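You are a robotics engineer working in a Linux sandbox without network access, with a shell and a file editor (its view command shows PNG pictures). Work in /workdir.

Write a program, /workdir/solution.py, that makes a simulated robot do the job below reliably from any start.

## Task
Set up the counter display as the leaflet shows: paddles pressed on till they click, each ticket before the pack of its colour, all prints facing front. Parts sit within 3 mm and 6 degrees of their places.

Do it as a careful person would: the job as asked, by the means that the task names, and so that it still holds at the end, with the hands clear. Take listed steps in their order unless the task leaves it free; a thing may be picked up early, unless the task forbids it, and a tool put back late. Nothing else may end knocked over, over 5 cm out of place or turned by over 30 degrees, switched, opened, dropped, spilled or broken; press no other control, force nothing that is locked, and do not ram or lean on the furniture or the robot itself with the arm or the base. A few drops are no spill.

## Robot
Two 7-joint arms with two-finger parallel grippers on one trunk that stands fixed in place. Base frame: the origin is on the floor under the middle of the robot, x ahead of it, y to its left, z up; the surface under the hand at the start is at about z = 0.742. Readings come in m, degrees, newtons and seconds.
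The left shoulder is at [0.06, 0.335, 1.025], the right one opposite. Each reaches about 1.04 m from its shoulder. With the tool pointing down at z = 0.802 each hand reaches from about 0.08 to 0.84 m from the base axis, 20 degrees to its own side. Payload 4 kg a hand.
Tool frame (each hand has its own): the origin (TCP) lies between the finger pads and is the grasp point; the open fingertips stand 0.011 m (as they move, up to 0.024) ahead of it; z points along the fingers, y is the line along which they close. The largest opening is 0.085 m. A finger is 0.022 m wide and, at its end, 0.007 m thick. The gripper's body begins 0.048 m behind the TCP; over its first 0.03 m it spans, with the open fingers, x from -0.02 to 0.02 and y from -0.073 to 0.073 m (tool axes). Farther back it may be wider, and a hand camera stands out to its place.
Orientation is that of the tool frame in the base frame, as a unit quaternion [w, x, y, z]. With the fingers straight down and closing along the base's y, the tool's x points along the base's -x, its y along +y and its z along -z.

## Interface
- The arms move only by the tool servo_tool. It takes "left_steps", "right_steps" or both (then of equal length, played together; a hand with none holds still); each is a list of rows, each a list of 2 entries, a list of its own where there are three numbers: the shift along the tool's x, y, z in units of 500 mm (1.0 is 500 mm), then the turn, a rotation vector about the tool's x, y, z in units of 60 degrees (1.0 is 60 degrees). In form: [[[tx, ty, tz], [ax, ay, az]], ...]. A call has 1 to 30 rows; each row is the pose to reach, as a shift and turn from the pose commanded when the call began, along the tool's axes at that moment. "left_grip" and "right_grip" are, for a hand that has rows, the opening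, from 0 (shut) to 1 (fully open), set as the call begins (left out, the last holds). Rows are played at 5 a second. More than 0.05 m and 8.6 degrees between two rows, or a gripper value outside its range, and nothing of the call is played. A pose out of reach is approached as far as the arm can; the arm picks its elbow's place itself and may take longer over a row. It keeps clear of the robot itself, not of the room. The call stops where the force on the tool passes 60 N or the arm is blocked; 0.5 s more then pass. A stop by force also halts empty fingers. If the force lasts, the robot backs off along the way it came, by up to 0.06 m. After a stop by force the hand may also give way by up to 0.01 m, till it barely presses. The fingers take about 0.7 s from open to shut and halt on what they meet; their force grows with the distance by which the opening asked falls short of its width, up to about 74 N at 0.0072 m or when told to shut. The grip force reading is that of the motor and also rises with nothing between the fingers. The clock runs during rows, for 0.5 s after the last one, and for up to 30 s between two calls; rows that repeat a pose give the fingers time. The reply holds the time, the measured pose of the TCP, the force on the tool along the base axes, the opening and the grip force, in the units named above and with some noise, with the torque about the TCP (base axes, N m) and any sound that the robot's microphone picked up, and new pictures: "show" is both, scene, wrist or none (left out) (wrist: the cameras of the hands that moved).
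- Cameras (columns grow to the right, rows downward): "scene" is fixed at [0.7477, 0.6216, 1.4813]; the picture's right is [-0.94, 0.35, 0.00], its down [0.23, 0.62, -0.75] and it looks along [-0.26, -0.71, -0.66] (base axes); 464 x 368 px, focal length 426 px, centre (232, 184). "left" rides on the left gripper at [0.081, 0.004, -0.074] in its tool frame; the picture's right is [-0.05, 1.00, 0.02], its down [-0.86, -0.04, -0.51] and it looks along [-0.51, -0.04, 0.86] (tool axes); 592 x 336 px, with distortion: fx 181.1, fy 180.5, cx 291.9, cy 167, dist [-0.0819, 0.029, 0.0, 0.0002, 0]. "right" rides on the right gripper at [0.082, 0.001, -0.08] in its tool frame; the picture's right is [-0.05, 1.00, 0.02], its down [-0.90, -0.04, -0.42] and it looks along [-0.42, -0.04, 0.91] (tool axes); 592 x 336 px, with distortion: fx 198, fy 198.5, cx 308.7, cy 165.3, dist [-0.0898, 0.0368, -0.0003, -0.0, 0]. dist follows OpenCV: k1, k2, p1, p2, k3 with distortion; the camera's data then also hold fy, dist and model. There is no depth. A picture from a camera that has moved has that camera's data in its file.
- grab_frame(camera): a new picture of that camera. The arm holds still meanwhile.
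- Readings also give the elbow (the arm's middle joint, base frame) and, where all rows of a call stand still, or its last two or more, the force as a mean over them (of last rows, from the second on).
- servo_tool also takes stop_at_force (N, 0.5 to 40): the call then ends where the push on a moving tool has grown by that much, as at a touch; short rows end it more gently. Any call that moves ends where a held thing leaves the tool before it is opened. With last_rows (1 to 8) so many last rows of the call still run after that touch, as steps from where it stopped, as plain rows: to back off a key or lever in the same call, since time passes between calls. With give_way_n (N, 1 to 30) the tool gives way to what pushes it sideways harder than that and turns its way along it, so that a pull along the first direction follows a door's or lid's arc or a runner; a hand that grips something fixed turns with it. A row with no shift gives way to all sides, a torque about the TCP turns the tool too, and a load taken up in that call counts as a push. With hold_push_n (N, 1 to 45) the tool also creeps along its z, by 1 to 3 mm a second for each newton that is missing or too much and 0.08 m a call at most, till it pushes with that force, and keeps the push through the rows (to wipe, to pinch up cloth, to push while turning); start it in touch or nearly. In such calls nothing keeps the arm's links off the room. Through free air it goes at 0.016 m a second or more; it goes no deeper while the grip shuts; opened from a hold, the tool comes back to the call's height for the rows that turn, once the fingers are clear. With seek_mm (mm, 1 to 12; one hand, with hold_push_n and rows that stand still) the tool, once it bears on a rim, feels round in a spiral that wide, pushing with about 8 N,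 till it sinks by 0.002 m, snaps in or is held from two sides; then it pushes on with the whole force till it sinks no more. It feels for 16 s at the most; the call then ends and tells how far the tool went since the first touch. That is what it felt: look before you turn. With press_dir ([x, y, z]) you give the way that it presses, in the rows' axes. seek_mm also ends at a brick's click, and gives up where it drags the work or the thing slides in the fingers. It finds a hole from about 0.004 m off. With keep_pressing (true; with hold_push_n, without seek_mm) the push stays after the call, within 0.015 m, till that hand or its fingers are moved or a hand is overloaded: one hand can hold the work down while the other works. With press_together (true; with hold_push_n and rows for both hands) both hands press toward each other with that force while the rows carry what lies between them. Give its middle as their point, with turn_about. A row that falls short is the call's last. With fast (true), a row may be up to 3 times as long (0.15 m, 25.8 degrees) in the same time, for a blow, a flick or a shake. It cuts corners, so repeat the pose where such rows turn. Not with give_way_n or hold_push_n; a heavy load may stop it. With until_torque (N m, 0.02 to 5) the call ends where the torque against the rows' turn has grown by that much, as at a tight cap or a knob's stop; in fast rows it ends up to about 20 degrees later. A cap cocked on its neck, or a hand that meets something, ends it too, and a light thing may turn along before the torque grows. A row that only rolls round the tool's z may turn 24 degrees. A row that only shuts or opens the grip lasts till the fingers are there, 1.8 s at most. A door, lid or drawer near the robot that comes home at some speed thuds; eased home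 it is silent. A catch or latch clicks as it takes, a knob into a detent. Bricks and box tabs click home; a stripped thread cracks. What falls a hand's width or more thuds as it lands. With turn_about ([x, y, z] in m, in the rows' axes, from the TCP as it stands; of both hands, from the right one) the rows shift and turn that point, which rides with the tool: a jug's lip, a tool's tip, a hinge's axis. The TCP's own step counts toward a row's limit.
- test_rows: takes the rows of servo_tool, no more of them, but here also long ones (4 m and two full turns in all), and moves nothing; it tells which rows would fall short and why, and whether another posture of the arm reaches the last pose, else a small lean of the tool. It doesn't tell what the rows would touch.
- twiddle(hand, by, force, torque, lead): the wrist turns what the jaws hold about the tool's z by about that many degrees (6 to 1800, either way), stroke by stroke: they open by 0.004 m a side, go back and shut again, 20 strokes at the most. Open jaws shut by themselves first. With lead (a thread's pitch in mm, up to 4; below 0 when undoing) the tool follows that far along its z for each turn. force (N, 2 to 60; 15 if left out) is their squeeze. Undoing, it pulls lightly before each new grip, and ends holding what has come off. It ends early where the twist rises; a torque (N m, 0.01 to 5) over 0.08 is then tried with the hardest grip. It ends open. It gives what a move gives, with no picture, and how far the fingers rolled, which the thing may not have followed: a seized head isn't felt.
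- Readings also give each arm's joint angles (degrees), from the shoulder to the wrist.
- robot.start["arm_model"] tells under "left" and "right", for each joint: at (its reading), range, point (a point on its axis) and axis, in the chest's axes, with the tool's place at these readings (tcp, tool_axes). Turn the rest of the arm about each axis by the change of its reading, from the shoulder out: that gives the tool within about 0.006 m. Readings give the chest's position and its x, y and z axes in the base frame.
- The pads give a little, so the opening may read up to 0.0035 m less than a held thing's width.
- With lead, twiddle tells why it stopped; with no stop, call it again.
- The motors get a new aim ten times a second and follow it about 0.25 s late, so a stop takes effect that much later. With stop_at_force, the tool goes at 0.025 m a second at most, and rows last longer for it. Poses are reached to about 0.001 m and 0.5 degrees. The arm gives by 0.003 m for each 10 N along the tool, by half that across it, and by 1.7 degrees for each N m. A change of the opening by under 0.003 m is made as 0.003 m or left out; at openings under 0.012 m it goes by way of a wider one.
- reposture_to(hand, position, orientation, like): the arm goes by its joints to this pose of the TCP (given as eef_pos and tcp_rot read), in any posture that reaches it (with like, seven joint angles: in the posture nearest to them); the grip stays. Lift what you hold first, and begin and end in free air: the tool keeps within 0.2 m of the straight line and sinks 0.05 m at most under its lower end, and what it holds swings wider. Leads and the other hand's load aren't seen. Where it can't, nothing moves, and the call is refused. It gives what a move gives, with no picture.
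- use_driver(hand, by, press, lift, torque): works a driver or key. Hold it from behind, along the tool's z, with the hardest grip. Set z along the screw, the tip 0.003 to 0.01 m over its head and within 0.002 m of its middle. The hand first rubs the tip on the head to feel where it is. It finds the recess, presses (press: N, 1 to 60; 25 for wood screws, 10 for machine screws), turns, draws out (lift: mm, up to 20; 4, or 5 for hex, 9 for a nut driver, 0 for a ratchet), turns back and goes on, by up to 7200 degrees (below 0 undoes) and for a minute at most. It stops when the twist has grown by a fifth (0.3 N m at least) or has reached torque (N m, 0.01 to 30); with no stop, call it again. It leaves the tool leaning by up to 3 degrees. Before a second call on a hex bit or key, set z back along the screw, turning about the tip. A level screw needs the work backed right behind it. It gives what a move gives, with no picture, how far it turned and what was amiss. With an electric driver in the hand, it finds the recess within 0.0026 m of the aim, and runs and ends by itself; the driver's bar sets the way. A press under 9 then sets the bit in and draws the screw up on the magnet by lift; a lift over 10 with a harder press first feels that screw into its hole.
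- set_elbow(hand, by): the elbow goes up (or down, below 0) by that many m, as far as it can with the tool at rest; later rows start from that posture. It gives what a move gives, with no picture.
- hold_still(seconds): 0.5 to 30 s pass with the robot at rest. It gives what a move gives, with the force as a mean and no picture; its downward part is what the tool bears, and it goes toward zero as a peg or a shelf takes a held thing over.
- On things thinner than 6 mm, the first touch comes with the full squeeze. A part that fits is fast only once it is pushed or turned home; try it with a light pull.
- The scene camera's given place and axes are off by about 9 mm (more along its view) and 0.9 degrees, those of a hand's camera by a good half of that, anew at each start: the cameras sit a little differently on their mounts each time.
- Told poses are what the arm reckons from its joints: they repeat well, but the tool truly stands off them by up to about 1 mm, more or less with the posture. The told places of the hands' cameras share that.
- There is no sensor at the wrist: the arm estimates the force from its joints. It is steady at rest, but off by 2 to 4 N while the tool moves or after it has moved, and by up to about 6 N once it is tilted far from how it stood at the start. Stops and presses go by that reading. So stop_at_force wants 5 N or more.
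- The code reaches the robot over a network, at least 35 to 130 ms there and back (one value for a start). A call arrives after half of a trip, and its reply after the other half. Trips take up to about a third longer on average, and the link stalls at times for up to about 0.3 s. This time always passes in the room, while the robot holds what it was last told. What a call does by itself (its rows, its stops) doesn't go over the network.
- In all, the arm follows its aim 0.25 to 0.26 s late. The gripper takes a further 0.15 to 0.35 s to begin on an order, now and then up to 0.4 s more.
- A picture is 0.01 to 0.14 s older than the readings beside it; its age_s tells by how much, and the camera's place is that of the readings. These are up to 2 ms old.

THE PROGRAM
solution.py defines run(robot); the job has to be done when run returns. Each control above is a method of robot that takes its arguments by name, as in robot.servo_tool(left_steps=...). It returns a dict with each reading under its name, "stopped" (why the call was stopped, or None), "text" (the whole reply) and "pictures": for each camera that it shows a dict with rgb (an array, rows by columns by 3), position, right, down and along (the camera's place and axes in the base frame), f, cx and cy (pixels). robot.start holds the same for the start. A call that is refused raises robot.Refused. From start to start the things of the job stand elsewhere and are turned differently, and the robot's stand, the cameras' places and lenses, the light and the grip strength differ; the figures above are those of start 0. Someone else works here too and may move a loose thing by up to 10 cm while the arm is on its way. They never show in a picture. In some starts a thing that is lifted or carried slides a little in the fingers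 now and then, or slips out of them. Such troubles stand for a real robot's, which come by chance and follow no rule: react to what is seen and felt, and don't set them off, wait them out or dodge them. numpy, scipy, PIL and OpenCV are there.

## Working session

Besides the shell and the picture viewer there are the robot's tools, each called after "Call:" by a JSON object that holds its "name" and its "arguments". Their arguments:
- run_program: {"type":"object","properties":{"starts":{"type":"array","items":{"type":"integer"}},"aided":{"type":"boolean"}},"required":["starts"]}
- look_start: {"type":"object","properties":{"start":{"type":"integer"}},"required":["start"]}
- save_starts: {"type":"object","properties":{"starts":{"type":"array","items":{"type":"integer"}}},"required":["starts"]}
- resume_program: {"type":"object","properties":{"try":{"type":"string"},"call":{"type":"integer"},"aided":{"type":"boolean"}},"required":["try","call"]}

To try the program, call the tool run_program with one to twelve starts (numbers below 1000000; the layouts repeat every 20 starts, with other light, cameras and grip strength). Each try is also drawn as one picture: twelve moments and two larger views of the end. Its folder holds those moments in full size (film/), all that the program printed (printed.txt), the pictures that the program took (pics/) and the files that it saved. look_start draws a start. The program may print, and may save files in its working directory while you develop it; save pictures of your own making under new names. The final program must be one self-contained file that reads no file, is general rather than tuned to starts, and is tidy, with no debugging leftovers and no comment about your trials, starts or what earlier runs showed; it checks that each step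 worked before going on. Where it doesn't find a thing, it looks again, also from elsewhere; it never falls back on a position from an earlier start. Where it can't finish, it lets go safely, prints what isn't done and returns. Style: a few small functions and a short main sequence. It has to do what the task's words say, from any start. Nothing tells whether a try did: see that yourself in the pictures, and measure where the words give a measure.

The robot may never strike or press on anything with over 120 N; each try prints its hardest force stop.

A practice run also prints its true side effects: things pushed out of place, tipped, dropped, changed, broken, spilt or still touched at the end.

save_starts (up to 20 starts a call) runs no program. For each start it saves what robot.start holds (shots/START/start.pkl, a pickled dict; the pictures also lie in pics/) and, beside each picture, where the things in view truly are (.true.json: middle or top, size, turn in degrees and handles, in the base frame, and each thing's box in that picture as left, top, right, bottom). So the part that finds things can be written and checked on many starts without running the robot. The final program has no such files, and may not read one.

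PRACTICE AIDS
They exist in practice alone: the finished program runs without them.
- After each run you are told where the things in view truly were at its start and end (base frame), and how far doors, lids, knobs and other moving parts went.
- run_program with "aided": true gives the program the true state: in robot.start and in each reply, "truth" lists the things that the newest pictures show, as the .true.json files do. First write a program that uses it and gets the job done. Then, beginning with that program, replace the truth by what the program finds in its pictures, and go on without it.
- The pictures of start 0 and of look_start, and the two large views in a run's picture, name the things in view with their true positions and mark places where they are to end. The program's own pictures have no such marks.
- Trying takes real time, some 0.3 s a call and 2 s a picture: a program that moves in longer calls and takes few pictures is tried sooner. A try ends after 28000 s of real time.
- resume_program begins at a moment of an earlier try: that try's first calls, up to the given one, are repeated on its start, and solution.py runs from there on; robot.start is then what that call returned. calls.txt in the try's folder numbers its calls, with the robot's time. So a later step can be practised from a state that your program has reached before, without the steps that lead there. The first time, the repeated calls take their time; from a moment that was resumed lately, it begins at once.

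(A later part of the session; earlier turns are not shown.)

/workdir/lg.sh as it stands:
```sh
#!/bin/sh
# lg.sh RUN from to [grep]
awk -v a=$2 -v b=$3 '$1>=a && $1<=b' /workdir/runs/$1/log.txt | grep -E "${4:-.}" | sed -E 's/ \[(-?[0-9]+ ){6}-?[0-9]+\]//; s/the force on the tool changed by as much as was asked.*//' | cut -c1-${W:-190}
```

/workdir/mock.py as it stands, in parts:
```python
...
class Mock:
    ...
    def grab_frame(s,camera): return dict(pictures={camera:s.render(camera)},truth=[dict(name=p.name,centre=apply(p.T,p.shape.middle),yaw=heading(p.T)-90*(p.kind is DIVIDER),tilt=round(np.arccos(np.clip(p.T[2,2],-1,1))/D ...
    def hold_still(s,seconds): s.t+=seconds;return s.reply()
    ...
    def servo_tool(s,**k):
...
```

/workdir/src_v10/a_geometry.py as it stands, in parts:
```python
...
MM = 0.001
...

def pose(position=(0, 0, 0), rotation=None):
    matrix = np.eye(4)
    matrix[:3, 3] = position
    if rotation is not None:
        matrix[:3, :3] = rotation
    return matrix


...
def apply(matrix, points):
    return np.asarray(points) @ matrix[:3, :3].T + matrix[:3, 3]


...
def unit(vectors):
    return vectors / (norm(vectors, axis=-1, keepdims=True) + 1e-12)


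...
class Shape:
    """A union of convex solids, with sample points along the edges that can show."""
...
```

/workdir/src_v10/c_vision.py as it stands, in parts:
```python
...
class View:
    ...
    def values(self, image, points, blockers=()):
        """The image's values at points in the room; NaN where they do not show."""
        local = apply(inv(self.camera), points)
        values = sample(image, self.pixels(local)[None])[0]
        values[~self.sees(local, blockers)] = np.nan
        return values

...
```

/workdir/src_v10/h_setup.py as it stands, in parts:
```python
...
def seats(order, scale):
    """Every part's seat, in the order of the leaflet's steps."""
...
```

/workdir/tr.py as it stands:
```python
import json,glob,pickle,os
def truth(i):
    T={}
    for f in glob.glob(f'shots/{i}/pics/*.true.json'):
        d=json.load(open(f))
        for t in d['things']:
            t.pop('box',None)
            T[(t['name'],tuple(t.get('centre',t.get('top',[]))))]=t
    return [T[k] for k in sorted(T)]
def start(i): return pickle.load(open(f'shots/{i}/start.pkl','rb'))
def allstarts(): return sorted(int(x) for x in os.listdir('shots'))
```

View /workdir/runs/025_start166/film.png

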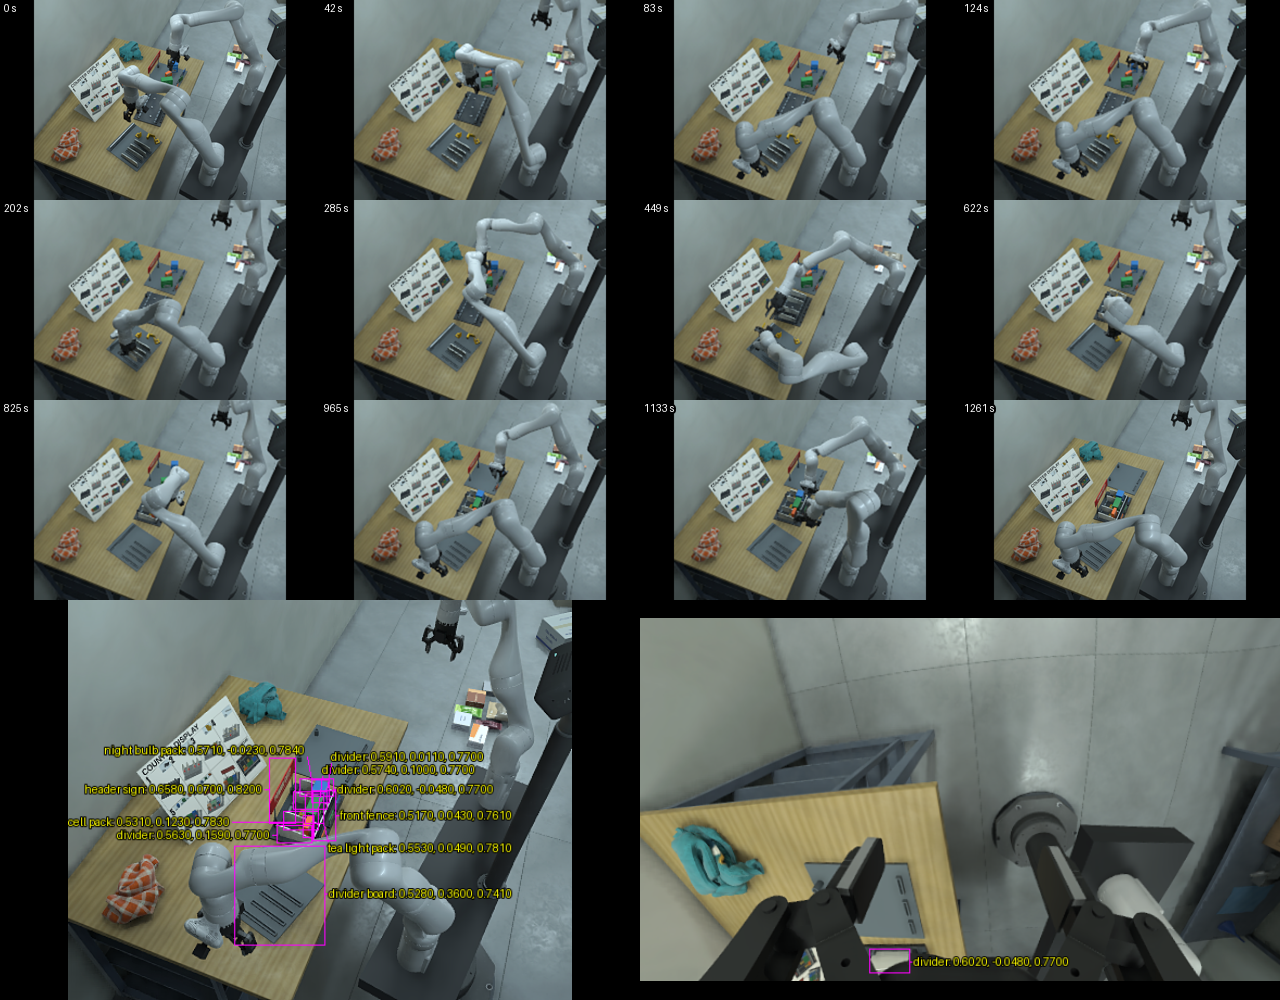

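```bash
cd /workdir && cat > t30.py <<'E'
from dev import *
import json,os
# true ends (mm): 4 dividers; packs o,g,b; tickets o,g,b; fence; sign; paddles
T={160:"600 -50;578 -108;548 -194;527 -252|552 -65;535 -142;513 -214|503 -47;477 -120;451 -191|500 -129|635 -177|576 -74;568 -153;549 -227",
161:"566 -63;580 -120;602 -207;615 -264|535 -101;562 -170;583 -241|486 -112;504 -184;522 -257|527 -179|665 -145|",
162:"659 41;640 -18;610 -105;591 -164|612 24;595 -51;575 -127|561 42;537 -32;512 -106|560 -40|701 -87|",
163:"707 26;679 -28;638 -108;611 -162|658 18;632 -54;601 -122|613 41;578 -26;544 -93|600 -37|728 -103|",
164:"593 150;608 89;630 -3;644 -64|562 110;588 36;610 -40|509 97;527 21;545 -55|552 27|697 61|587 116;624 44;649 -30",
165:"614 -24;560 -54;480 -96;427 -125|569 -4;506 -47;441 -88|544 42;477 6;410 -30|489 -15|559 -147|580 -27;523 -79;459 -122",
166:"563 159;574 100;591 11;602 -48|531 123;553 49;571 -23||517 43|658 70|555 127;587 57;608 -16",
167:"640 86;663 32;698 -50;721 -105|617 44;653 -21;687 -88|570 24;598 -44;627 -113|620 -35|754 21|639 53;685 -7;721 -73",
168:"525 -100;529 -164;536 -259;541 -323|487 -134;502 -213;511 -293|432 -138;437 -218;442 -297|462 -216|615 -205|513 -132;538 -211;551 -290",
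169:"508 35;500 -23;487 -111;479 -169|466 12;464 -63;457 -136|416 19;405 -55;395 -127|429 -58|569 -78|",
170:"662 -19;675 -77;694 -165;707 -223|631 -56;655 -127;675 -199|581 -67;597 -140;612 -212|620 -135|759 -104|655 -51;689 -120;712 -191",
171:"658 -74;609 -108;536 -159;487 -192|612 -59;556 -108;497 -154|583 -17;522 -59;461 -102|536 -79|616 -196|626 -80;575 -137;519 -186"}
S=seats(('orange','green','blue'),MM);mid=lambda s:complex(*apply(s.goal,Shape(s.kind.solids,MM).middle)[:2]*1000)
M=[mid(s) for s in S];G=[M[0:4][::-1],M[8:11],M[11:14],M[7:8],M[14:],M[4:7][::-1]];N='div pack tick fence sign pad'.split()
for k,t in T.items():
    P=[[complex(*map(float,p.split())) for p in g.split(';')] if g else [] for g in t.split('|')]
    a=np.array([m for i in(0,2,3,5) for m,_ in zip(G[i],P[i])]);b=np.array([p for i in(0,2,3,5) for p in P[i]])
    (r,o),*_=np.linalg.lstsq(np.c_[a,np.ones(len(a))],b,rcond=None)
    print(k,'scale %.3f'%abs(r),*['%s %.1f'%(n,max(abs(r*m+o-p) for m,p in zip(g,ps))) for n,g,ps in zip(N,G,P) if ps])
ims=[]
for s in T:
    P=[[list(map(float,p.split())) for p in g.split(';')] if g else [] for g in T[s].split('|')];fence,sign=np.array(P[3][0])/1e3,np.array(P[4][0])/1e3
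    fs=sorted(glob.glob(f'runs/025_start{s}/pics/*.png'),key=lambda p:int(os.path.basename(p).split('_')[0]))[-4:]
    f=max(fs,key=lambda f:unit(np.array(json.load(open(f[:-3]+'json'))['position'])[:2]-fence)@unit(fence-sign)+.05*fs.index(f))
    im=np.ascontiguousarray(cv2.imread(f)[::-1,::-1][:,90:500]);im=(255*(im/255)**.8).astype('u1');cv2.putText(im,f'{s} {os.path.basename(f)[:5]}',(3,14),0,.5,(0,255,255),1);ims.append(im)
cv2.imwrite('pics/ends.png',np.vstack([np.hstack(ims[i:i+4]) for i in(0,4,8)]))
E
python t30.py; grep -c "snap\|click" runs/025_start16[0-3]/calls.txt; head -3 runs/025_start160/calls.txt
```

```text
160 scale 0.955 div 0.9 pack 1.4 tick 0.8 fence 1.0 sign 2.4 pad 0.5
161 scale 0.927 div 0.8 pack 0.8 tick 0.6 fence 0.3 sign 0.2
162 scale 0.966 div 0.6 pack 1.2 tick 0.7 fence 0.4 sign 0.6
163 scale 0.941 div 0.7 pack 1.0 tick 0.4 fence 0.4 sign 0.3
164 scale 0.979 div 0.6 pack 1.1 tick 0.4 fence 0.4 sign 0.6 pad 0.8
165 scale 0.949 div 0.9 pack 1.1 tick 0.2 fence 0.8 sign 3.9 pad 0.7
166 scale 0.940 div 0.5 pack 1.4 fence 0.3 sign 0.4 pad 0.6
167 scale 0.926 div 0.5 pack 1.3 tick 0.8 fence 0.4 sign 3.3 pad 0.6
168 scale 0.997 div 0.9 pack 1.3 tick 0.7 fence 0.6 sign 0.9 pad 0.7
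169 scale 0.922 div 0.4 pack 0.8 tick 0.7 fence 0.2 sign 0.4
170 scale 0.930 div 0.7 pack 0.5 tick 0.7 fence 0.3 sign 0.7 pad 0.4
171 scale 0.928 div 0.6 pack 0.9 tick 0.5 fence 0.6 sign 0.1 pad 0.7
runs/025_start160/calls.txt:0
runs/025_start161/calls.txt:0
runs/025_start162/calls.txt:0
runs/025_start163/calls.txt:0
1 7.7 s servo_tool
2 11.1 s servo_tool
3 12.2 s servo_tool
```

View /workdir/pics/ends.png

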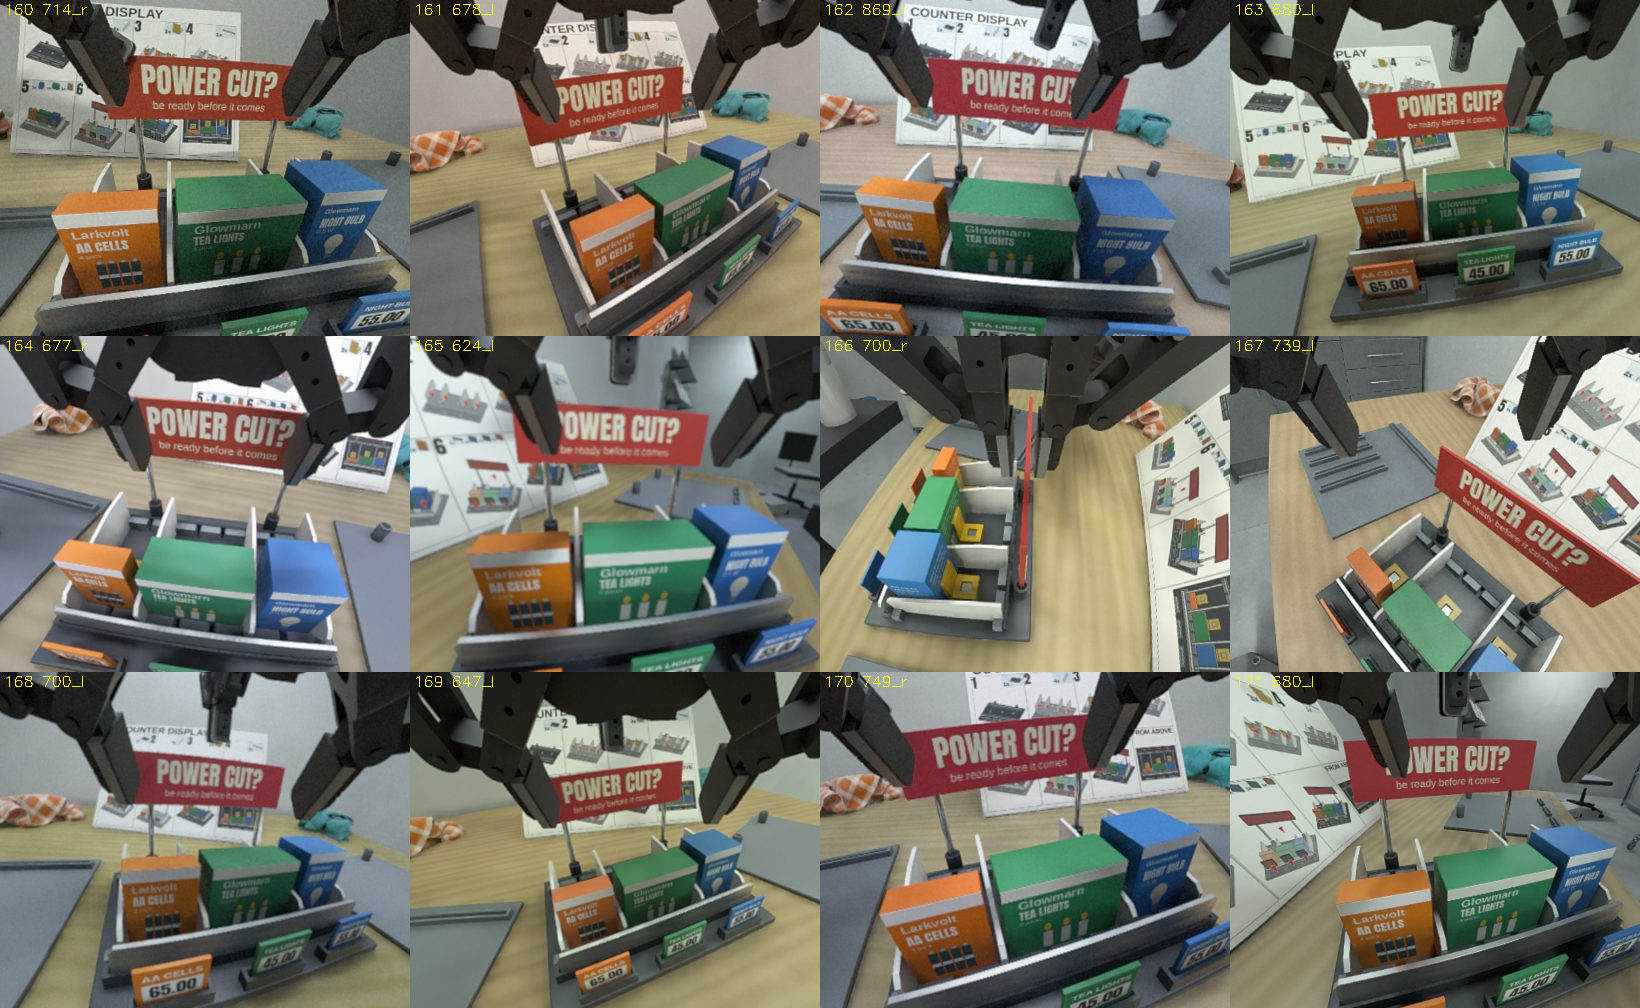

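```bash
cd /workdir && for d in runs/019* runs/020* runs/023*; do n=$(grep -n "PLAN sign" $d/log.txt | tail -1 | cut -d: -f1); [ -n "$n" ] && { echo -n "${d#runs/0??_start} "; tail -n +$n $d/log.txt | grep "PLAN\|DOWN\|VERIFY" | sed -E 's/^[0-9]+ //; s/ at .*//; s/==== PLAN sign [0-9.-]+//; s/.*\| (. \(.*\)) \[.*/\1/; s/(DOWN \[[^]]*\]).*/\1/; s/VERIFY [0-9.]+ [0-9.]+/V/' | tr '\n' ' '; echo; }; done | cut -c1-150; W=150 ./lg.sh 023_start148 712 730
```

```text
120 r ('y', (0, 0, 142), 0, 0) DOWN [0.3 -0.4 1.6] V [0.2 0.1 1.4] [-0.3 -0.1 0.1] 
121 r ('y', (0, 0, 142), 0, 180) DOWN [-0.4 0.9 0.9] V [-0.5 0.8 0.8] [0.2 0.2 -0. ] 
122 r ('y', (0, 0, 142), 15, 0) DOWN [0.4 -0.1 0.7] V [-0.1 0.5 0.8] [-0.1 0.1 0.2] 
123 r ('y', (0, 0, 142), 15, 180) DOWN [-0.2 0.3 1.1] V [-0.5 2.3 -0.3] [0.6 0. 0. ] 
124 l ('y', (-45, 0, 142), -60, 180) DOWN [0.6 1.5 1.4] V [0.7 4.8 2.4] [1.8 0. 0.1] 
126 r ('y', (0, 0, 142), 15, 0) DOWN [0.2 0.1 1. ] V [0.1 0.1 0.9] [-0.3 0.1 -0.1] 
128 r ('y', (0, 0, 142), 0, 0) DOWN [-0.1 1.3 1.5] V [-0.2 0.6 1.5] [0. 0.2 -0.1] 
131 r ('y', (0, 0, 142), 0, 0) DOWN [-0.2 -0. 1. ] V [-0.3 -0.1 0.9] [-0.2 0.2 -0.1] 
132 r ('y', (0, 0, 142), 15, 0) DOWN [0.3 0.3 0.7] V [0.1 -0.1 0.7] [-0.1 0. -0.2] 
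133 r ('y', (-45, 0, 142), 30, 0) DOWN [0.2 -0.2 0.3] V [0.1 1.7 0.3] [0.8 -0. -0.4] 
134 r ('y', (90, 0, 142), 30, 0) DOWN [0.1 0.5 1.5] V [-0.3 2.1 1.1] [0.7 0.1 0.1] 
135 r ('y', (0, 0, 142), -15, 180) DOWN [-0.5 0.3 0.8] V [-0.1 0.3 0.5] [0. -0. 0.3] 
136 r ('y', (0, 0, 142), 0, 0) DOWN [0.7 0.2 1.1] V [0.6 0.7 0.9] [0.1 0.1 -0.1] 
137 r ('y', (0, 0, 142), 15, 0) DOWN [1. 0.7 0.5] V [0.6 0. 0.4] [-0.4 0. -0. ] 
138 r ('y', (0, 0, 142), 0, 180) DOWN [-0.2 0.2 1.5] V [0.2 0.5 1.4] [0.2 -0.1 -0.1] 
139 r ('y', (0, 0, 142), 0, 180) DOWN [0.5 0.9 0.8] V [0.4 0.4 0.8] [0.1 -0. -0. ] 
145 r ('y', (0, 0, 142), 0, 0) DOWN [0.1 0.4 0.4] V [-0.3 -0.6 0.6] [-0.3 -0.1 -0.3] 
147 r ('x', (80, 0, 72), -45, 180) DOWN [0.6 -0. 0.2] V [-0.1 1.1 0.1] [0.3 0.2 0.1] 
149 r ('y', (0, 0, 142), 0, 0) DOWN [0.1 1. 1.6] V [0.9 0.2 -0.2] [0.6 -0.2 -0.5] 
150 l ('y', (-90, 0, 142), -30, 180) DOWN [-0.5 -0.3 0.5] V [-0.2 -0.3 0.3] [-0. 0. 0.] 
153 r ('y', (-90, 0, 142), 30, 0) DOWN [0.3 0.2 1.6] V [0.1 0.1 1.8] [0.2 -0.2 -0.4] 
154 r ('y', (0, 0, 142), 0, 0) DOWN [0.3 0.9 0.9] V [-0.6 -2.2 -1.1] [-1.1 0.1 -0.2] 
158 r ('y', (0, 0, 142), 0, 0) DOWN [0.2 -0.8 1.3] V [0.5 -1. -1.5] [-0.8 0.1 0.1] 
140 r ('y', (0, 0, 142), 0, 0) DOWN [-0.5 0.7 0.8] V [-0.5 -0.9 0.8] [-0.7 0.1 -0. ] 
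141 r ('y', (0, 0, 142), 0, 180) DOWN [-0.3 0. 0.7] V [-1.6 2.5 -0.3] [1.1 -0.1 0.3] 
142 r ('y', (0, 0, 142), 15, 0) DOWN [0.7 0.4 1.7] V [0.7 -0.1 1.7] [-0.2 -0.1 -0. ] 
143 r ('y', (0, 0, 142), 15, 0) DOWN [0.3 -0.3 1.1] V [-0.1 0.1 0.8] [-0.1 0.1 0. ] 
144 l ('y', (-45, 0, 142), -60, 180) DOWN [0.2 0.7 0.7] V [0.2 -0.2 0.3] [0.1 0. -0.1] 
146 r ('y', (45, 0, 142), 15, 180) DOWN [0.4 0.5 1. ] V [0.2 0.5 1. ] [0.1 0.1 0.1] 
148 r ('y', (0, 0, 142), 0, 0) DOWN [0.1 0.1 0.8] V [-0.1 -4. 0.8] [-2. -0.1 0.1] 
152 r ('y', (0, 0, 142), 15, 180) DOWN [0.2 0.3 1.1] V [-0.2 1.1 0.9] [0.3 0.1 0.3] 
155 r ('y', (0, 0, 142), -15, 0) DOWN [-0.5 0.1 0.4] V [-0.5 0.5 0.5] [-0.2 -0. -0.1] 
156 r ('y', (0, 0, 142), 0, 0) DOWN [0. 0.5 0.9] V [-0.1 -0.2 0.9] [0.1 0. -0.1] 
157 r ('y', (0, 0, 142), 15, 180) DOWN [0.3 0.2 0.7] V [0.3 1.3 0.7] [0.4 -0. 0. ] 
712 r 8 t 1355.9 [614.8 -205.7 988.4] e [-0. 0.3 0.9] 0.5 F [-0.4 0.4 0.4] gap 4.0 92.1
713 r 2 t 1356.8 [614. -206.5 971.7] e [-0.8 -0.5 0.3] 0.2 F [-0.3 -1.2 -0.7] gap 4.0 91.1
713 watch 3.87 [-68. -214.8 114.9]
714 l 20 t 1361.9 [472.3 180.7 953.2] e [0.5 -0.5 0.5] 0.3 F [3.8 1.5 1. ] gap 85.0 0.2
715 l 16 t 1365.8 [506.9 -186.4 898.7] e [1.7 -0.2 -0.1] 0.2 F [3.9 1.3 0.8] gap 85.0 0.1
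716 l 2 t 1366.7 [505.7 -185.7 899.9] e [0.5 0.5 1.1] 0.2 F [3.6 0.9 1.2] gap 85.0 0.1
718 base 0.66 0.8
718 register r 0.79 [-0.7 -0.1 -0.9] [-0. 0. 0.1]
718 register l 0.56 [-0.4 -0. -0.5] [-0. -0.1 0.1]
718 held 0.52 like 1.00 slid [0.3 -1. ] -0.2 at [613.5 -206.4 901.7] -85 20
718 off 28.5
719 r 4 t 1369.6 [615.2 -206.5 943. ] e [0.3 -0.4 -0.3] 0.4 F [-0.1 -1.8 0. ] gap 4.0 91.5
721 base 0.58 0.7
721 register r 0.80 [-0.4 -0.3 -0.8] [-0. -0. 0.1]
721 register l 0.57 [-0.4 0. -0.5] [-0. -0.1 0.1]
721 held 0.56 like 1.00 slid [0.1 0.2] -0.1 at [615.6 -207. 873. ] -84 20
721 off 2.2
722 r 2 t 1372.2 [614.5 -205.8 943.1] e [-0.3 0.1 -0.2] 0.3 F [0. -1.5 1.2] gap 4.0 91.6
723 r 15 t 1375.7 [615.2 -206.3 912.2] e [0.7 -0.5 2. ] 0.2 F [-1. -0.5 6.3] gap 4.0 91.6
725 base 0.64 1.1
725 register r 0.84 [-0.6 -0.3 -0.8] [0. 0.1 0.1]
725 register l 0.56 [-0.3 0. -0.5] [-0. -0. 0.1]
725 held 0.62 like 1.00 slid [-0. -0.] 0.0 at [615. -206.1 842.2] -85 20
725 DOWN [0.1 0.1 0.8] [0.3 0.6 1. ]
726 r 1 t 1378.6 [614.7 -205.3 909.9] e [-0.5 1. -2.3] 0.0 F [-0.2 -2. 0.3] gap 12.8 0.1
727 r 6 t 1380.3 [615.1 -206. 965.4] e [0.5 -0.5 0.5] 0.2 F [0.8 -2.2 -0.8] gap 12.8 0.6
729 base 0.62 0.9
729 register r 0.64 [-0.7 -0.3 -1. ] [-0. 0. 0.1]
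729 register l 0.57 [-0.4 -0. -0.5] [-0. -0. 0.1]
729 VERIFY 0.58 1.00 [-0.1 -4. 0.8] [-2. -0.1 0.1] at [614.8 -206. 841.4] -85
729 prints [100.3 0. ]
730 l 20 t 1385.2 [461.5 273.1 966.7] e [-2.1 0.1 0.1] 0.4 F [2.5 0.9 0.3] gap 85.0 0.1
```

```bash
cd /workdir && cat src/j_watch.py; grep -n "^def refine" -A22 src/*.py | cut -d- -f3-
```

```text
# ---------------------------------------------------------------- watching the work

def misfit(shape, a, b):
    """How far apart the shape's corners are at two poses."""
    return norm(apply(a, shape.corners) - apply(b, shape.corners), axis=1).max()


def follow_base(bench, views, blockers):
    """Take note if the views show that the base has been moved."""
    place, support = refine(views, bench.base_shape, bench.base, (3, 3, 0.01, 0.01, 0.01, 1), (5, 4, 3, 2), blockers)
    log('   base %.2f %.1f' % (support, misfit(bench.base_shape, place, bench.base) * 1000))  # DEV
    if support < 0.5:
        yaws = heading(place) + np.arange(-40, 41, 4)
        found, _ = spot_base(views[-1], bench.base_shape, bench.base[:3, 3], 0.12, yaws)
        found = shift(*found[:2, 3], place[2, 3]) @ turn("z", heading(found))
        found, better = refine(views, bench.base_shape, found, (3, 3, 0.01, 0.01, 0.01, 1), (5, 4, 3, 2), blockers)
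        place = found if better > max(0.5, support + 0.1) else bench.base
    if misfit(bench.base_shape, place, bench.base) > 0.0025:
        log('BASE MOVED', (inv(bench.base) @ place)[:3, 3] * 1000, heading(inv(bench.base) @ place))  # DEV
        bench.move_base(place)


def register(bench, view, blockers):
    """Shift a view by the small error that the base shows it to have."""
    middle = shift(*view.tool[:3, 3])

    def offset(x):
        return middle @ twist(x) @ inv(middle)

    x, _ = fit([(view, bench.base_shape, blockers)], lambda x: [inv(offset(x) @ view.camera) @ bench.base],
               [0.001] * 3 + [0.002] * 3, (4, 3, 2, 1.5))
    log('   register', view.arm.side[0], '%.2f' % _, x[:3] * 1000, x[3:] / DEG)  # DEV
    view.told, view.tool = offset(x) @ view.told, offset(x) @ view.tool


def look_with_both(bench, arm):
    other = bench.other(arm)
    return [arm.look(hand_bodies(other.tool, other.gap)), other.look(hand_bodies(arm.tool, arm.gap))]


def look_at_base(bench, arm, part, place):
    """Views from this hand and the other, made to agree on the base; the part is thought to be at the place."""
    views, blockers = look_with_both(bench, arm), bench.bodies(part)[1:] + [(part.shape, place)]
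    follow_base(bench, views, blockers)
    for view in views:
        register(bench, view, blockers)
    return views


def agreement(views, part, place, blockers):
    """How well the views bear out the part's outline and colour at this pose; short edges count nearly as long ones."""
    shape, total, weights = part.shape, 0, 0.1
    for view in views:
        relative = inv(view.camera) @ place
        index = view.edges(shape, relative, blockers)
        _, _, offset, strength, length = view.match(shape, relative, index, 1.5)
        good = (abs(offset) < 1) * np.minimum(strength / 25, 1)
        if part.kind.colour in HUES:
            inside = (shape.points - 2 * MM * (shape.one + shape.two))[index]
            good *= np.clip(0.2 + 1.6 * np.nan_to_num(view.shades(apply(place, inside), part.kind.colour)), 0, 1)
        way = abs(shape.tangents[index]).argmax(1)
        weight = length / (np.bincount(way, length, 3)[way] + 15) ** 0.75
        total, weights = total + weight @ good, weights + weight.sum()
    return total / weights


def fit_held(bench, arm, views, slip, freedom=1):
    """Fit the held part from a guessed slip (along the tool's x and z, about its y and x): (score, hold, pose)."""
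    part, blockers, tool, across = arm.part, bench.bodies(), views[0].tool, abs(arm.held[1, :3]) > 0.7
    swivels = across | part.kind.is_soft | [False, False, part.kind is SIGN and across[0]]
    sliding = np.r_[np.where(across, 1 if part.kind.is_soft else 0.01, 4), np.where(swivels, 6, 0.01)] * freedom
    start = tool @ shift(slip[0], 0, slip[1]) @ turn("y", slip[2]) @ turn("x", slip[3]) @ arm.held
    slid, _ = refine(views, part.shape, start, sliding, (5, 4, 3, 2), blockers, inv(arm.held)[:3, 3])
    place, _ = refine(views, part.shape, slid, [0.6] * 6, (3, 2, 1.5), blockers)
    doubt = (0.06 * (misfit(part.shape, slid, tool @ arm.held) > 0.003) + apart(slid, tool @ arm.held)[1] / 900
             + 0.3 * overlaps(apply(place, part.shape.filling), blockers, 0, 0.1))
    return agreement(views, part, place, blockers) - doubt, inv(tool) @ slid, place


def locate_held(bench, arm, views):
    """Where the views, this hand's first, show the held part, which may have slid or turned between the pads."""
    part, fits = arm.part, [fit_held(bench, arm, views, np.zeros(4), 0.05)]
    steps = np.diag((0.005, 0.005, 7, 6 * part.kind.is_soft))    # in a light grip the fingertips can tilt
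    small = np.unique([step * size for step in steps for size in range(-3, 4)], axis=0)
    large = itertools.product((-0.01, 0, 0.01), (-0.005, 0.005, 0.015, 0.025), range(-84, 85, 12), [0])
    for slips in (small, large):
        fits += [fit_held(bench, arm, views, slip) for slip in slips]
        score, held, place = max(fits, key=first)
        if score > 0.33:
            break
    d = held @ inv(arm.held)  # DEV
    log('held %.2f like %.2f' % (score, likeness(views, part, place, bench.bodies())), 'slid', d[[0, 2], 3] * 1000, '%.1f' % (rotvec(d)[1] / DEG), where(part, place), len(fits))  # DEV
    arm.held = held
    if part.kind.is_soft and likeness(views, part, place, bench.bodies()) < 0.35:
        arm.lose_part()
    if part.kind.is_soft and score < 0.25:
        raise Trouble(f"the {part.kind.name} cannot be made out in the hand")
    return place


def locate_over_base(bench, arm):
    return locate_held(bench, arm, look_at_base(bench, arm, arm.part, arm.tool @ arm.held))
src/d_search.py:85:def refine(views, shape, place, spread, reaches, blockers=(), pivot=None):
    """The pose near the given one that fits the views best, and its support. spread: mm and degrees, own axes."""
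    pivot = shape.middle if pivot is None else pivot

    def moved(x):
        return place @ shift(*pivot) @ twist(x) @ shift(*-pivot)

    into = np.array([inv(view.camera) for view in views])
    x, support = fit([(view, shape, blockers) for view in views], lambda x: into @ moved(x),
                     np.multiply(spread, [MM] * 3 + [DEG] * 3), reaches)
    return moved(x), support


def spot_base(view, shape, middle, radius, yaws):
    """The base's pose as this one view shows it, and its support."""
    layers = Layers([view], "white", middle - radius - 0.19, middle + radius + 0.19, 2.5 * MM)
    scored = [entry for rise in (-0.024, -0.012, 0, 0.012, 0.024)
              for entry in scan(layers, shape, np.eye(4), middle[2] + rise, yaws, 0)]
    fits = [refine([view], shape, place, (5, 5, 10, 1, 1, 3), (5, 4, 3, 2, 2))
            for place in distinct(scored, 6, 0.008, 5)]
    return max(fits, key=lambda entry: entry[1])
```

```bash
cd /workdir; tail -n 20 runs/025_start165/calls.txt | tr '\n' ';'; echo; tail -n 48 runs/025_start167/calls.txt | sed 's/ s / /;s/servo_tool/s/' | tr '\n' ';'; echo; python - <<'E'
import json,glob
import numpy as np
for s in range(20):
    for f in sorted(glob.glob(f'/workdir/shots/{s}/pics/*.true.json')):
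        d=json.load(open(f));L=d if isinstance(d,list) else next(v for v in d.values() if isinstance(v,list))
        t=[t for t in L if 'sign' in t['name']]
        if t: print(s,{k:v for k,v in t[0].items() if k not in('box','name')});break
E
sed -i 's/^ims=\[\]/    e=(P[4][0]-o)\/r-G[4][0];print("      sign %.1f %.1f"%(e.real,e.imag))\nims=[]/' t30.py; python t30.py | grep "   sign" | tr '\n' ' '
```

```text
557 1020.0 s servo_tool;558 1021.0 s servo_tool;559 1021.1 s grab_frame;560 1021.2 s grab_frame;561 1024.4 s servo_tool;562 1024.5 s grab_frame;563 1024.7 s grab_frame;564 1027.3 s servo_tool;565 1031.0 s servo_tool;566 1031.2 s grab_frame;567 1031.3 s grab_frame;568 1034.3 s servo_tool;569 1036.2 s servo_tool;570 1036.2 s grab_frame;571 1036.4 s grab_frame;572 1040.6 s servo_tool;573 1041.8 s servo_tool;574 1045.4 s servo_tool;575 1046.5 s servo_tool;576 1048.1 s servo_tool;
646 1211.3 s;647 1213.0 s;648 1213.1 grab_frame;649 1214.1 s;650 1216.5 s;651 1222.0 s;652 1224.8 s;653 1226.2 s;654 1228.5 s;655 1229.5 s;656 1233.6 s;657 1234.5 s;658 1234.6 grab_frame;659 1234.7 grab_frame;660 1237.5 s;661 1237.6 grab_frame;662 1237.6 grab_frame;663 1240.2 s;664 1243.6 s;665 1243.6 grab_frame;666 1243.7 grab_frame;667 1246.4 s;668 1248.2 s;669 1248.2 grab_frame;670 1248.3 grab_frame;671 1250.4 s;672 1255.5 s;673 1257.2 s;674 1259.0 s;675 1261.2 s;676 1265.7 s;677 1268.5 s;678 1269.4 s;679 1269.5 grab_frame;680 1271.9 s;681 1272.9 s;682 1272.9 grab_frame;683 1275.3 s;684 1276.2 s;685 1276.3 grab_frame;686 1278.7 s;687 1279.6 s;688 1279.7 grab_frame;689 1282.2 s;690 1283.2 s;691 1283.2 grab_frame;692 1294.8 s;693 1295.7 s;
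0 {'centre': [0.594, -0.497, 0.827], 'size': [0.21, 0.008, 0.155], 'yaw': -113.0, 'tilt': 0, 'foot_top_z': [0.75, 0.904]}
1 {'centre': [0.657, -0.455, 0.825], 'size': [0.204, 0.007, 0.15], 'yaw': -79.0, 'tilt': 2, 'foot_top_z': [0.75, 0.9]}
2 {'centre': [0.679, -0.435, 0.82], 'size': [0.213, 0.008, 0.157], 'yaw': -127.0, 'tilt': 3, 'foot_top_z': [0.741, 0.898]}
3 {'centre': [0.676, -0.411, 0.82], 'size': [0.207, 0.008, 0.153], 'yaw': -103.0, 'tilt': 2, 'foot_top_z': [0.744, 0.896]}
4 {'centre': [0.77, -0.252, 0.82], 'size': [0.215, 0.008, 0.159], 'yaw': -84.0, 'tilt': 2, 'foot_top_z': [0.741, 0.9]}
5 {'centre': [0.553, -0.41, 0.816], 'size': [0.209, 0.008, 0.154], 'yaw': -101.0, 'tilt': 2, 'foot_top_z': [0.739, 0.893]}
6 {'centre': [0.74, -0.228, 0.817], 'size': [0.207, 0.008, 0.153], 'yaw': -84.0, 'tilt': 2, 'foot_top_z': [0.74, 0.893]}
7 {'centre': [0.826, -0.322, 0.827], 'size': [0.203, 0.007, 0.15], 'yaw': -77.0, 'tilt': 2, 'foot_top_z': [0.752, 0.902]}
8 {'centre': [0.617, -0.51, 0.838], 'size': [0.219, 0.008, 0.161], 'yaw': -84.0, 'tilt': 0, 'foot_top_z': [0.757, 0.919]}
9 {'centre': [0.519, -0.349, 0.827], 'size': [0.203, 0.007, 0.15], 'yaw': -77.0, 'tilt': 2, 'foot_top_z': [0.752, 0.902]}
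10 {'centre': [0.753, -0.48, 0.815], 'size': [0.205, 0.007, 0.151], 'yaw': -107.0, 'tilt': 0, 'foot_top_z': [0.74, 0.891]}
11 {'centre': [0.656, -0.448, 0.821], 'size': [0.204, 0.007, 0.15], 'yaw': -84.0, 'tilt': 2, 'foot_top_z': [0.746, 0.896]}
12 {'centre': [0.714, -0.251, 0.825], 'size': [0.21, 0.008, 0.155], 'yaw': -94.0, 'tilt': 2, 'foot_top_z': [0.747, 0.902]}
13 {'centre': [0.77, -0.324, 0.83], 'size': [0.208, 0.008, 0.153], 'yaw': -92.0, 'tilt': 2, 'foot_top_z': [0.754, 0.907]}
14 {'centre': [0.537, -0.549, 0.833], 'size': [0.212, 0.008, 0.156], 'yaw': -94.0, 'tilt': 0, 'foot_top_z': [0.755, 0.912]}
15 {'centre': [0.765, -0.362, 0.816], 'size': [0.212, 0.008, 0.156], 'yaw': -66.0, 'tilt': 0, 'foot_top_z': [0.738, 0.894]}
16 {'centre': [0.695, -0.304, 0.833], 'size': [0.216, 0.008, 0.159], 'yaw': -82.0, 'tilt': 2, 'foot_top_z': [0.754, 0.913]}
17 {'centre': [0.685, -0.269, 0.834], 'size': [0.21, 0.008, 0.155], 'yaw': -83.0, 'tilt': 2, 'foot_top_z': [0.757, 0.912]}
18 {'centre': [0.528, -0.412, 0.822], 'size': [0.214, 0.008, 0.158], 'yaw': -93.0, 'tilt': 2, 'foot_top_z': [0.743, 0.901]}
19 {'centre': [0.509, -0.576, 0.827], 'size': [0.204, 0.007, 0.15], 'yaw': -123.0, 'tilt': 2, 'foot_top_z': [0.752, 0.902]}
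      sign 0.1 -2.5       sign -0.2 0.1       sign 0.2 0.5       sign -0.3 -0.0       sign 0.5 -0.4       sign -0.0 4.2       sign -0.2 -0.4       sign 0.8 3.5       sign -0.7 0.4       sign 0.2 0.4       sign -0.8 -0.1       sign 0.1 -0.1 
```

```bash
cd /workdir && cat > /tmp/exp_head.py <<'E'
import numpy as np
from scipy.spatial.transform import Rotation as Ro
def run(robot):
    S={'r':robot.hold_still(seconds=.5)}
    side=max(('left','right'),key=lambda s:S['r'][s+'_grip_force']);oth='left' if side=='right' else 'right'
    P=lambda:np.array(S['r'][side+'_eef_pos']);Rm=lambda:Ro.from_quat(np.roll(S['r'][side+'_tcp_rot'],-1))
    def sign():
        r=robot.grab_frame(camera=oth);return [t for t in r['truth'] if 'sign' in t['name']][0]
    t0=sign();yaw=np.radians(t0['yaw']);ey=np.array([-np.sin(yaw),np.cos(yaw),0]);ex=np.array([np.cos(yaw),np.sin(yaw),0]);ez=np.array([0,0,1.]);P0,R0=P(),Rm()
    def go(p,n=3,R=None,**k):
        R=R0 if R is None else R;d=Rm().inv().apply(p-P());w=(Rm().inv()*R).as_rotvec()
        rows=[[(d*s/.5).tolist(),(w*s/np.radians(60)).tolist()] for s in list(np.arange(1,n+1)/n)+[1]]
        S['r']=robot.servo_tool(**{side+'_steps':rows},**k)
    def grip(o): S['r']=robot.servo_tool(**{side+'_steps':[[[0,0,0],[0,0,0]]],side+'_grip':o/.085})
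    def st(tag):
        t=sign();return '%s %+.1f/%d'%(tag,(np.array(t['centre'])-t0['centre'])@ey*1e3,t['tilt'])
    def wait(s): S['r']=robot.hold_still(seconds=s)
    back=-R0.apply(ez)
E
cat /tmp/exp_head.py - > solution.py <<'E'
    for i,dy in enumerate((0,0,.7,-.7,1.5,-1.5,2.5,-2.5,4,-4)):
        o=ey*dy/1e3;out=['dy %+.1f'%dy]
        if i: go(P0-ez*.02);go(P0-ez*.02+o,2)
        go(P0-ez*.0316+o,5 if i else 14,stop_at_force=7);out+=[st('down'),'y%+.1f F%+.1f %.1f'%((P()-P0)@ey*1e3,S['r'][side+'_contact_force']@ey,S['r'][side+'_contact_force'][2])]
        grip(.013);out+=[st('open'),'y%+.1f'%((P()-P0)@ey*1e3)];p=P();wait(2);out+=[st('2s')]
        go(p+back*.055,5);out+=[st('up')];wait(8);out+=[st('8s')];print(*out)
        grip(.03);go(P0-ez*.03,8);grip(0)
E
```

```text
(no output)
```

Call:
{"name": "resume_program", "arguments": {"try": "025_start165", "call": 564, "aided": true}}

```text
start 165: the program ran to its end; ended at 1276 s after 150 calls; force stops 0; side effects: display header is still touched; picture: runs/026_start165/film.png
truly, at the start (base frame, m): divider middle [0.5, 0.331, 0.766], turned 88.0 degrees; divider middle [0.499, 0.291, 0.766], turned 88.0 degrees; divider middle [0.499, 0.261, 0.766], turned 88.0 degrees; divider middle [0.504, 0.19, 0.766], turned 79.0 degrees; cell pack middle [0.436, -0.402, 0.778], turned 70.0 degrees; orange ticket middle [0.326, -0.471, 0.76], turned 94.0 degrees; tea light pack middle [0.463, -0.316, 0.776], turned -75.0 degrees; green ticket middle [0.359, -0.296, 0.76], turned 81.0 degrees; night bulb pack middle [0.411, -0.482, 0.779], turned 87.0 degrees; blue ticket middle [0.351, -0.356, 0.76], turned 83.0 degrees; front fence middle [0.639, 0.226, 0.756], turned 88.0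 degrees; header sign middle [0.552, -0.41, 0.816], turned -101.0 degrees; paddle middle [0.456, 0.162, 0.763], turned -82.0 degrees; paddle middle [0.524, 0.134, 0.763], turned -92.0 degrees; paddle middle [0.581, 0.144, 0.763], turned 41.0 degrees; divider board middle [0.544, 0.229, 0.74], turned -92.0 degrees
truly, at the end (base frame, m): divider middle [0.48, -0.095, 0.769], turned -152.0 degrees; divider middle [0.614, -0.023, 0.769], turned -152.0 degrees; divider middle [0.56, -0.053, 0.769], turned -152.0 degrees; divider middle [0.427, -0.125, 0.769], turned -152.0 degrees; cell pack middle [0.569, -0.004, 0.782], turned -150.0 degrees; orange ticket middle [0.544, 0.043, 0.764], turned -151.0 degrees; tea light pack middle [0.506, -0.046, 0.78], turned -152.0 degrees; green ticket middle [0.477, 0.007, 0.764], turned -152.0 degrees; night bulb pack middle [0.441, -0.087, 0.783], turned -151.0 degrees; blue ticket middle [0.41, -0.029, 0.764], turned -152.0 degrees; front fence middle [0.489, -0.015, 0.76], turned -152.0 degrees; header sign middle [0.557, -0.143, 0.82], turned -152.0 degrees; paddle middle [0.459, -0.122, 0.767], turned -152.0 degrees; paddle middle [0.523, -0.079, 0.767], turned -152.0 degrees; paddle middle [0.58, -0.026, 0.767], turned -152.0 degrees; display base middle [0.518, -0.07, 0.75], turned -152.0 degrees
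dy +0.0 down +0.9/0 y+0.5 F-1.0 0.4 open +0.9/0 y+0.3 2s +1.8/0 up +1.8/0 8s +1.8/0
dy +0.0 down +0.9/0 y-0.1 F+2.0 3.4 open +0.9/0 y-0.3 2s +0.9/0 up +0.9/0 8s +0.9/0
dy +0.7 down +1.8/0 y+0.9 F+0.2 3.4 open +4.0/2 y+0.4 2s +4.0/2 up +1.8/0 8s +1.8/0
dy -0.7 down +0.9/1 y-0.5 F+1.4 4.4 open +2.6/1 y-0.6 2s +1.8/0 up +1.8/0 8s +1.8/0
dy +1.5 down +1.4/0 y+1.1 F-0.3 1.9 open +0.0/2 y+1.9 2s +0.0/2 up +2.2/0 8s +2.2/0
dy -1.5 down +0.0/1 y-1.2 F+1.9 1.9 open +1.8/0 y-1.2 2s +0.9/0 up +0.9/0 8s +1.8/0
dy +2.5 down +2.2/0 y+2.3 F-2.1 3.5 open +2.2/0 y+2.5 2s +1.8/0 up +1.8/0 8s +1.8/0
dy -2.5 down -0.5/1 y-1.3 F-1.3 0.9 open -0.5/1 y-1.6 2s +1.8/0 up +1.8/0 8s +1.8/0
dy +4.0 down +3.1/1 y+3.0 F-4.0 1.6 open +1.8/0 y+4.7 2s +1.8/0 up +1.8/0 8s +1.8/0
dy -4.0 down -0.5/1 y-1.8 F-0.2 -2.8 open -0.9/2 y-1.8 2s -0.9/2 up -0.9/2 8s -0.9/2
```

```bash
cd /workdir && cat /tmp/exp_head.py - > solution.py <<'E'
    go(P0-ez*.0316,14,stop_at_force=7)
    for op in (.0078,.013):
      for dy in (0,.5,1,1.5,2,2.5,-.5,-1,0,1,2,3,-1.5,.7):
        o=ey*dy/1e3;out=['op %.1f dy %+.1f'%(op*1e3,dy)]
        go(P0-ez*.02+o,3)
        go(P0-ez*.0325+o,5,stop_at_force=7);out+=[st('down'),'F%.0f'%S['r'][side+'_contact_force'][2]]
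        grip(op);out+=[st('open')]
        go(P()+back*.055,5);wait(4);out+=[st('end')];print(*out)
        grip(.03);go(P0-ez*.03+ey*.001,8);grip(0)
E
```

```text
(no output)
```

Call:
{"name": "resume_program", "arguments": {"try": "025_start165", "call": 564, "aided": true}}

```text
start 165: the program ran to its end; ended at 1508 s after 311 calls; force stops 0; side effects: display header is still touched; picture: runs/027_start165/film.png
truly, at the start (base frame, m): divider middle [0.5, 0.331, 0.766], turned 88.0 degrees; divider middle [0.499, 0.291, 0.766], turned 88.0 degrees; divider middle [0.499, 0.261, 0.766], turned 88.0 degrees; divider middle [0.504, 0.19, 0.766], turned 79.0 degrees; cell pack middle [0.436, -0.402, 0.778], turned 70.0 degrees; orange ticket middle [0.326, -0.471, 0.76], turned 94.0 degrees; tea light pack middle [0.463, -0.316, 0.776], turned -75.0 degrees; green ticket middle [0.359, -0.296, 0.76], turned 81.0 degrees; night bulb pack middle [0.411, -0.482, 0.779], turned 87.0 degrees; blue ticket middle [0.351, -0.356, 0.76], turned 83.0 degrees; front fence middle [0.639, 0.226, 0.756], turned 88.0 degrees; header sign middle [0.552, -0.41, 0.816], turned -101.0 degrees; paddle middle [0.456, 0.162, 0.763], turned -82.0 degrees; paddle middle [0.524, 0.134, 0.763], turned -92.0 degrees; paddle middle [0.581, 0.144, 0.763], turned 41.0 degrees; divider board middle [0.544, 0.229, 0.74], turned -92.0 degrees
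truly, at the end (base frame, m): divider middle [0.48, -0.096, 0.769], turned -152.0 degrees; divider middle [0.614, -0.024, 0.769], turned -152.0 degrees; divider middle [0.56, -0.054, 0.769], turned -152.0 degrees; divider middle [0.426, -0.125, 0.769], turned -152.0 degrees; cell pack middle [0.569, -0.004, 0.782], turned -150.0 degrees; orange ticket middle [0.544, 0.042, 0.764], turned -151.0 degrees; tea light pack middle [0.506, -0.047, 0.78], turned -152.0 degrees; green ticket middle [0.477, 0.006, 0.764], turned -152.0 degrees; night bulb pack middle [0.441, -0.087, 0.783], turned -152.0 degrees; blue ticket middle [0.41, -0.03, 0.764], turned -152.0 degrees; front fence middle [0.489, -0.015, 0.76], turned -152.0 degrees; header sign middle [0.557, -0.143, 0.82], turned -152.0 degrees; paddle middle [0.459, -0.122, 0.767], turned -152.0 degrees; paddle middle [0.522, -0.079, 0.767], turned -152.0 degrees; paddle middle [0.58, -0.027, 0.767], turned -152.0 degrees; display base middle [0.518, -0.071, 0.75], turned -152.0 degrees
op 7.8 dy +0.0 down +0.9/0 F0 open +2.2/1 end +4.0/2
op 7.8 dy +0.5 down +0.9/0 F3 open +1.8/0 end +1.8/0
op 7.8 dy +1.0 down +1.8/0 F4 open +1.8/0 end +1.8/0
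op 7.8 dy +1.5 down +1.8/0 F4 open +1.8/0 end +1.8/0
op 7.8 dy +2.0 down +1.8/0 F4 open +1.8/0 end +1.8/0
op 7.8 dy +2.5 down +2.6/0 F-0 open +1.8/0 end +1.8/0
op 7.8 dy -0.5 down +0.9/1 F4 open +1.8/0 end +1.8/0
op 7.8 dy -1.0 down +0.9/1 F2 open +0.9/0 end -1.4/3
op 7.8 dy +0.0 down +0.9/0 F1 open +1.8/0 end +1.8/0
op 7.8 dy +1.0 down +1.8/0 F6 open +1.8/0 end +1.8/0
op 7.8 dy +2.0 down +1.8/0 F9 open +0.4/1 end +1.8/0
op 7.8 dy +3.0 down +2.6/0 F5 open +1.8/0 end +1.8/0
op 7.8 dy -1.5 down +0.9/1 F2 open -1.4/3 end -1.4/3
op 7.8 dy +0.7 down +1.8/0 F2 open +0.9/0 end +1.8/0
op 13.0 dy +0.0 down +0.9/0 F-0 open +3.1/2 end +1.8/0
op 13.0 dy +0.5 down +1.8/0 F6 open +1.8/0 end +1.8/0
op 13.0 dy +1.0 down +1.8/0 F4 open +1.8/0 end +1.8/0
op 13.0 dy +1.5 down +1.8/0 F-1 open -0.5/2 end +1.8/0
op 13.0 dy +2.0 down +2.2/0 F5 open +2.2/0 end +2.2/0
op 13.0 dy +2.5 down +2.6/0 F5 open +1.8/0 end +1.8/0
op 13.0 dy -0.5 down +0.4/0 F4 open +1.8/0 end +1.8/0
op 13.0 dy -1.0 down +0.4/1 F2 open +1.8/0 end +1.8/0
op 13.0 dy +0.0 down +0.9/0 F4 open +3.1/2 end -0.5/2
op 13.0 dy +1.0 down +1.8/0 F-1 open +4.0/2 end +4.0/2
op 13.0 dy +2.0 down +1.8/0 F4 open -0.5/2 end +1.8/0
op 13.0 dy +3.0 down +3.1/0 F3 open +1.8/0 end +1.8/0
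op 13.0 dy -1.5 down +0.4/1 F2 open -0.5/2 end -0.5/2
op 13.0 dy +0.7 down +1.8/0 F2 open +0.9/0 end +1.8/0
```

```bash
cd /workdir && cat /tmp/exp_head.py - > solution.py <<'E'
    go(P0-ez*.0316,14,stop_at_force=7)
    for ops in ((.007,.02),(.02,.007,.02)):
      for dy in (0,.5,1,1.5,2,2.5,-.5,-1,0,1,2,3,3.5,.7,0,1.5):
        o=ey*dy/1e3;out=['dy %+.1f'%dy]
        go(P0-ez*.02+o,3)
        go(P0-ez*.0325+o,5,stop_at_force=7)
        for op in ops:
            grip(op);out+=[st('%.0f:'%(op*1e3))]
            if op<.01: wait(1.5)
        go(P()+back*.055,5);wait(4);out+=[st('end')];print(*out)
        go(P0-ez*.03+ey*.001,8);grip(0)
E
```

```text
(no output)
```

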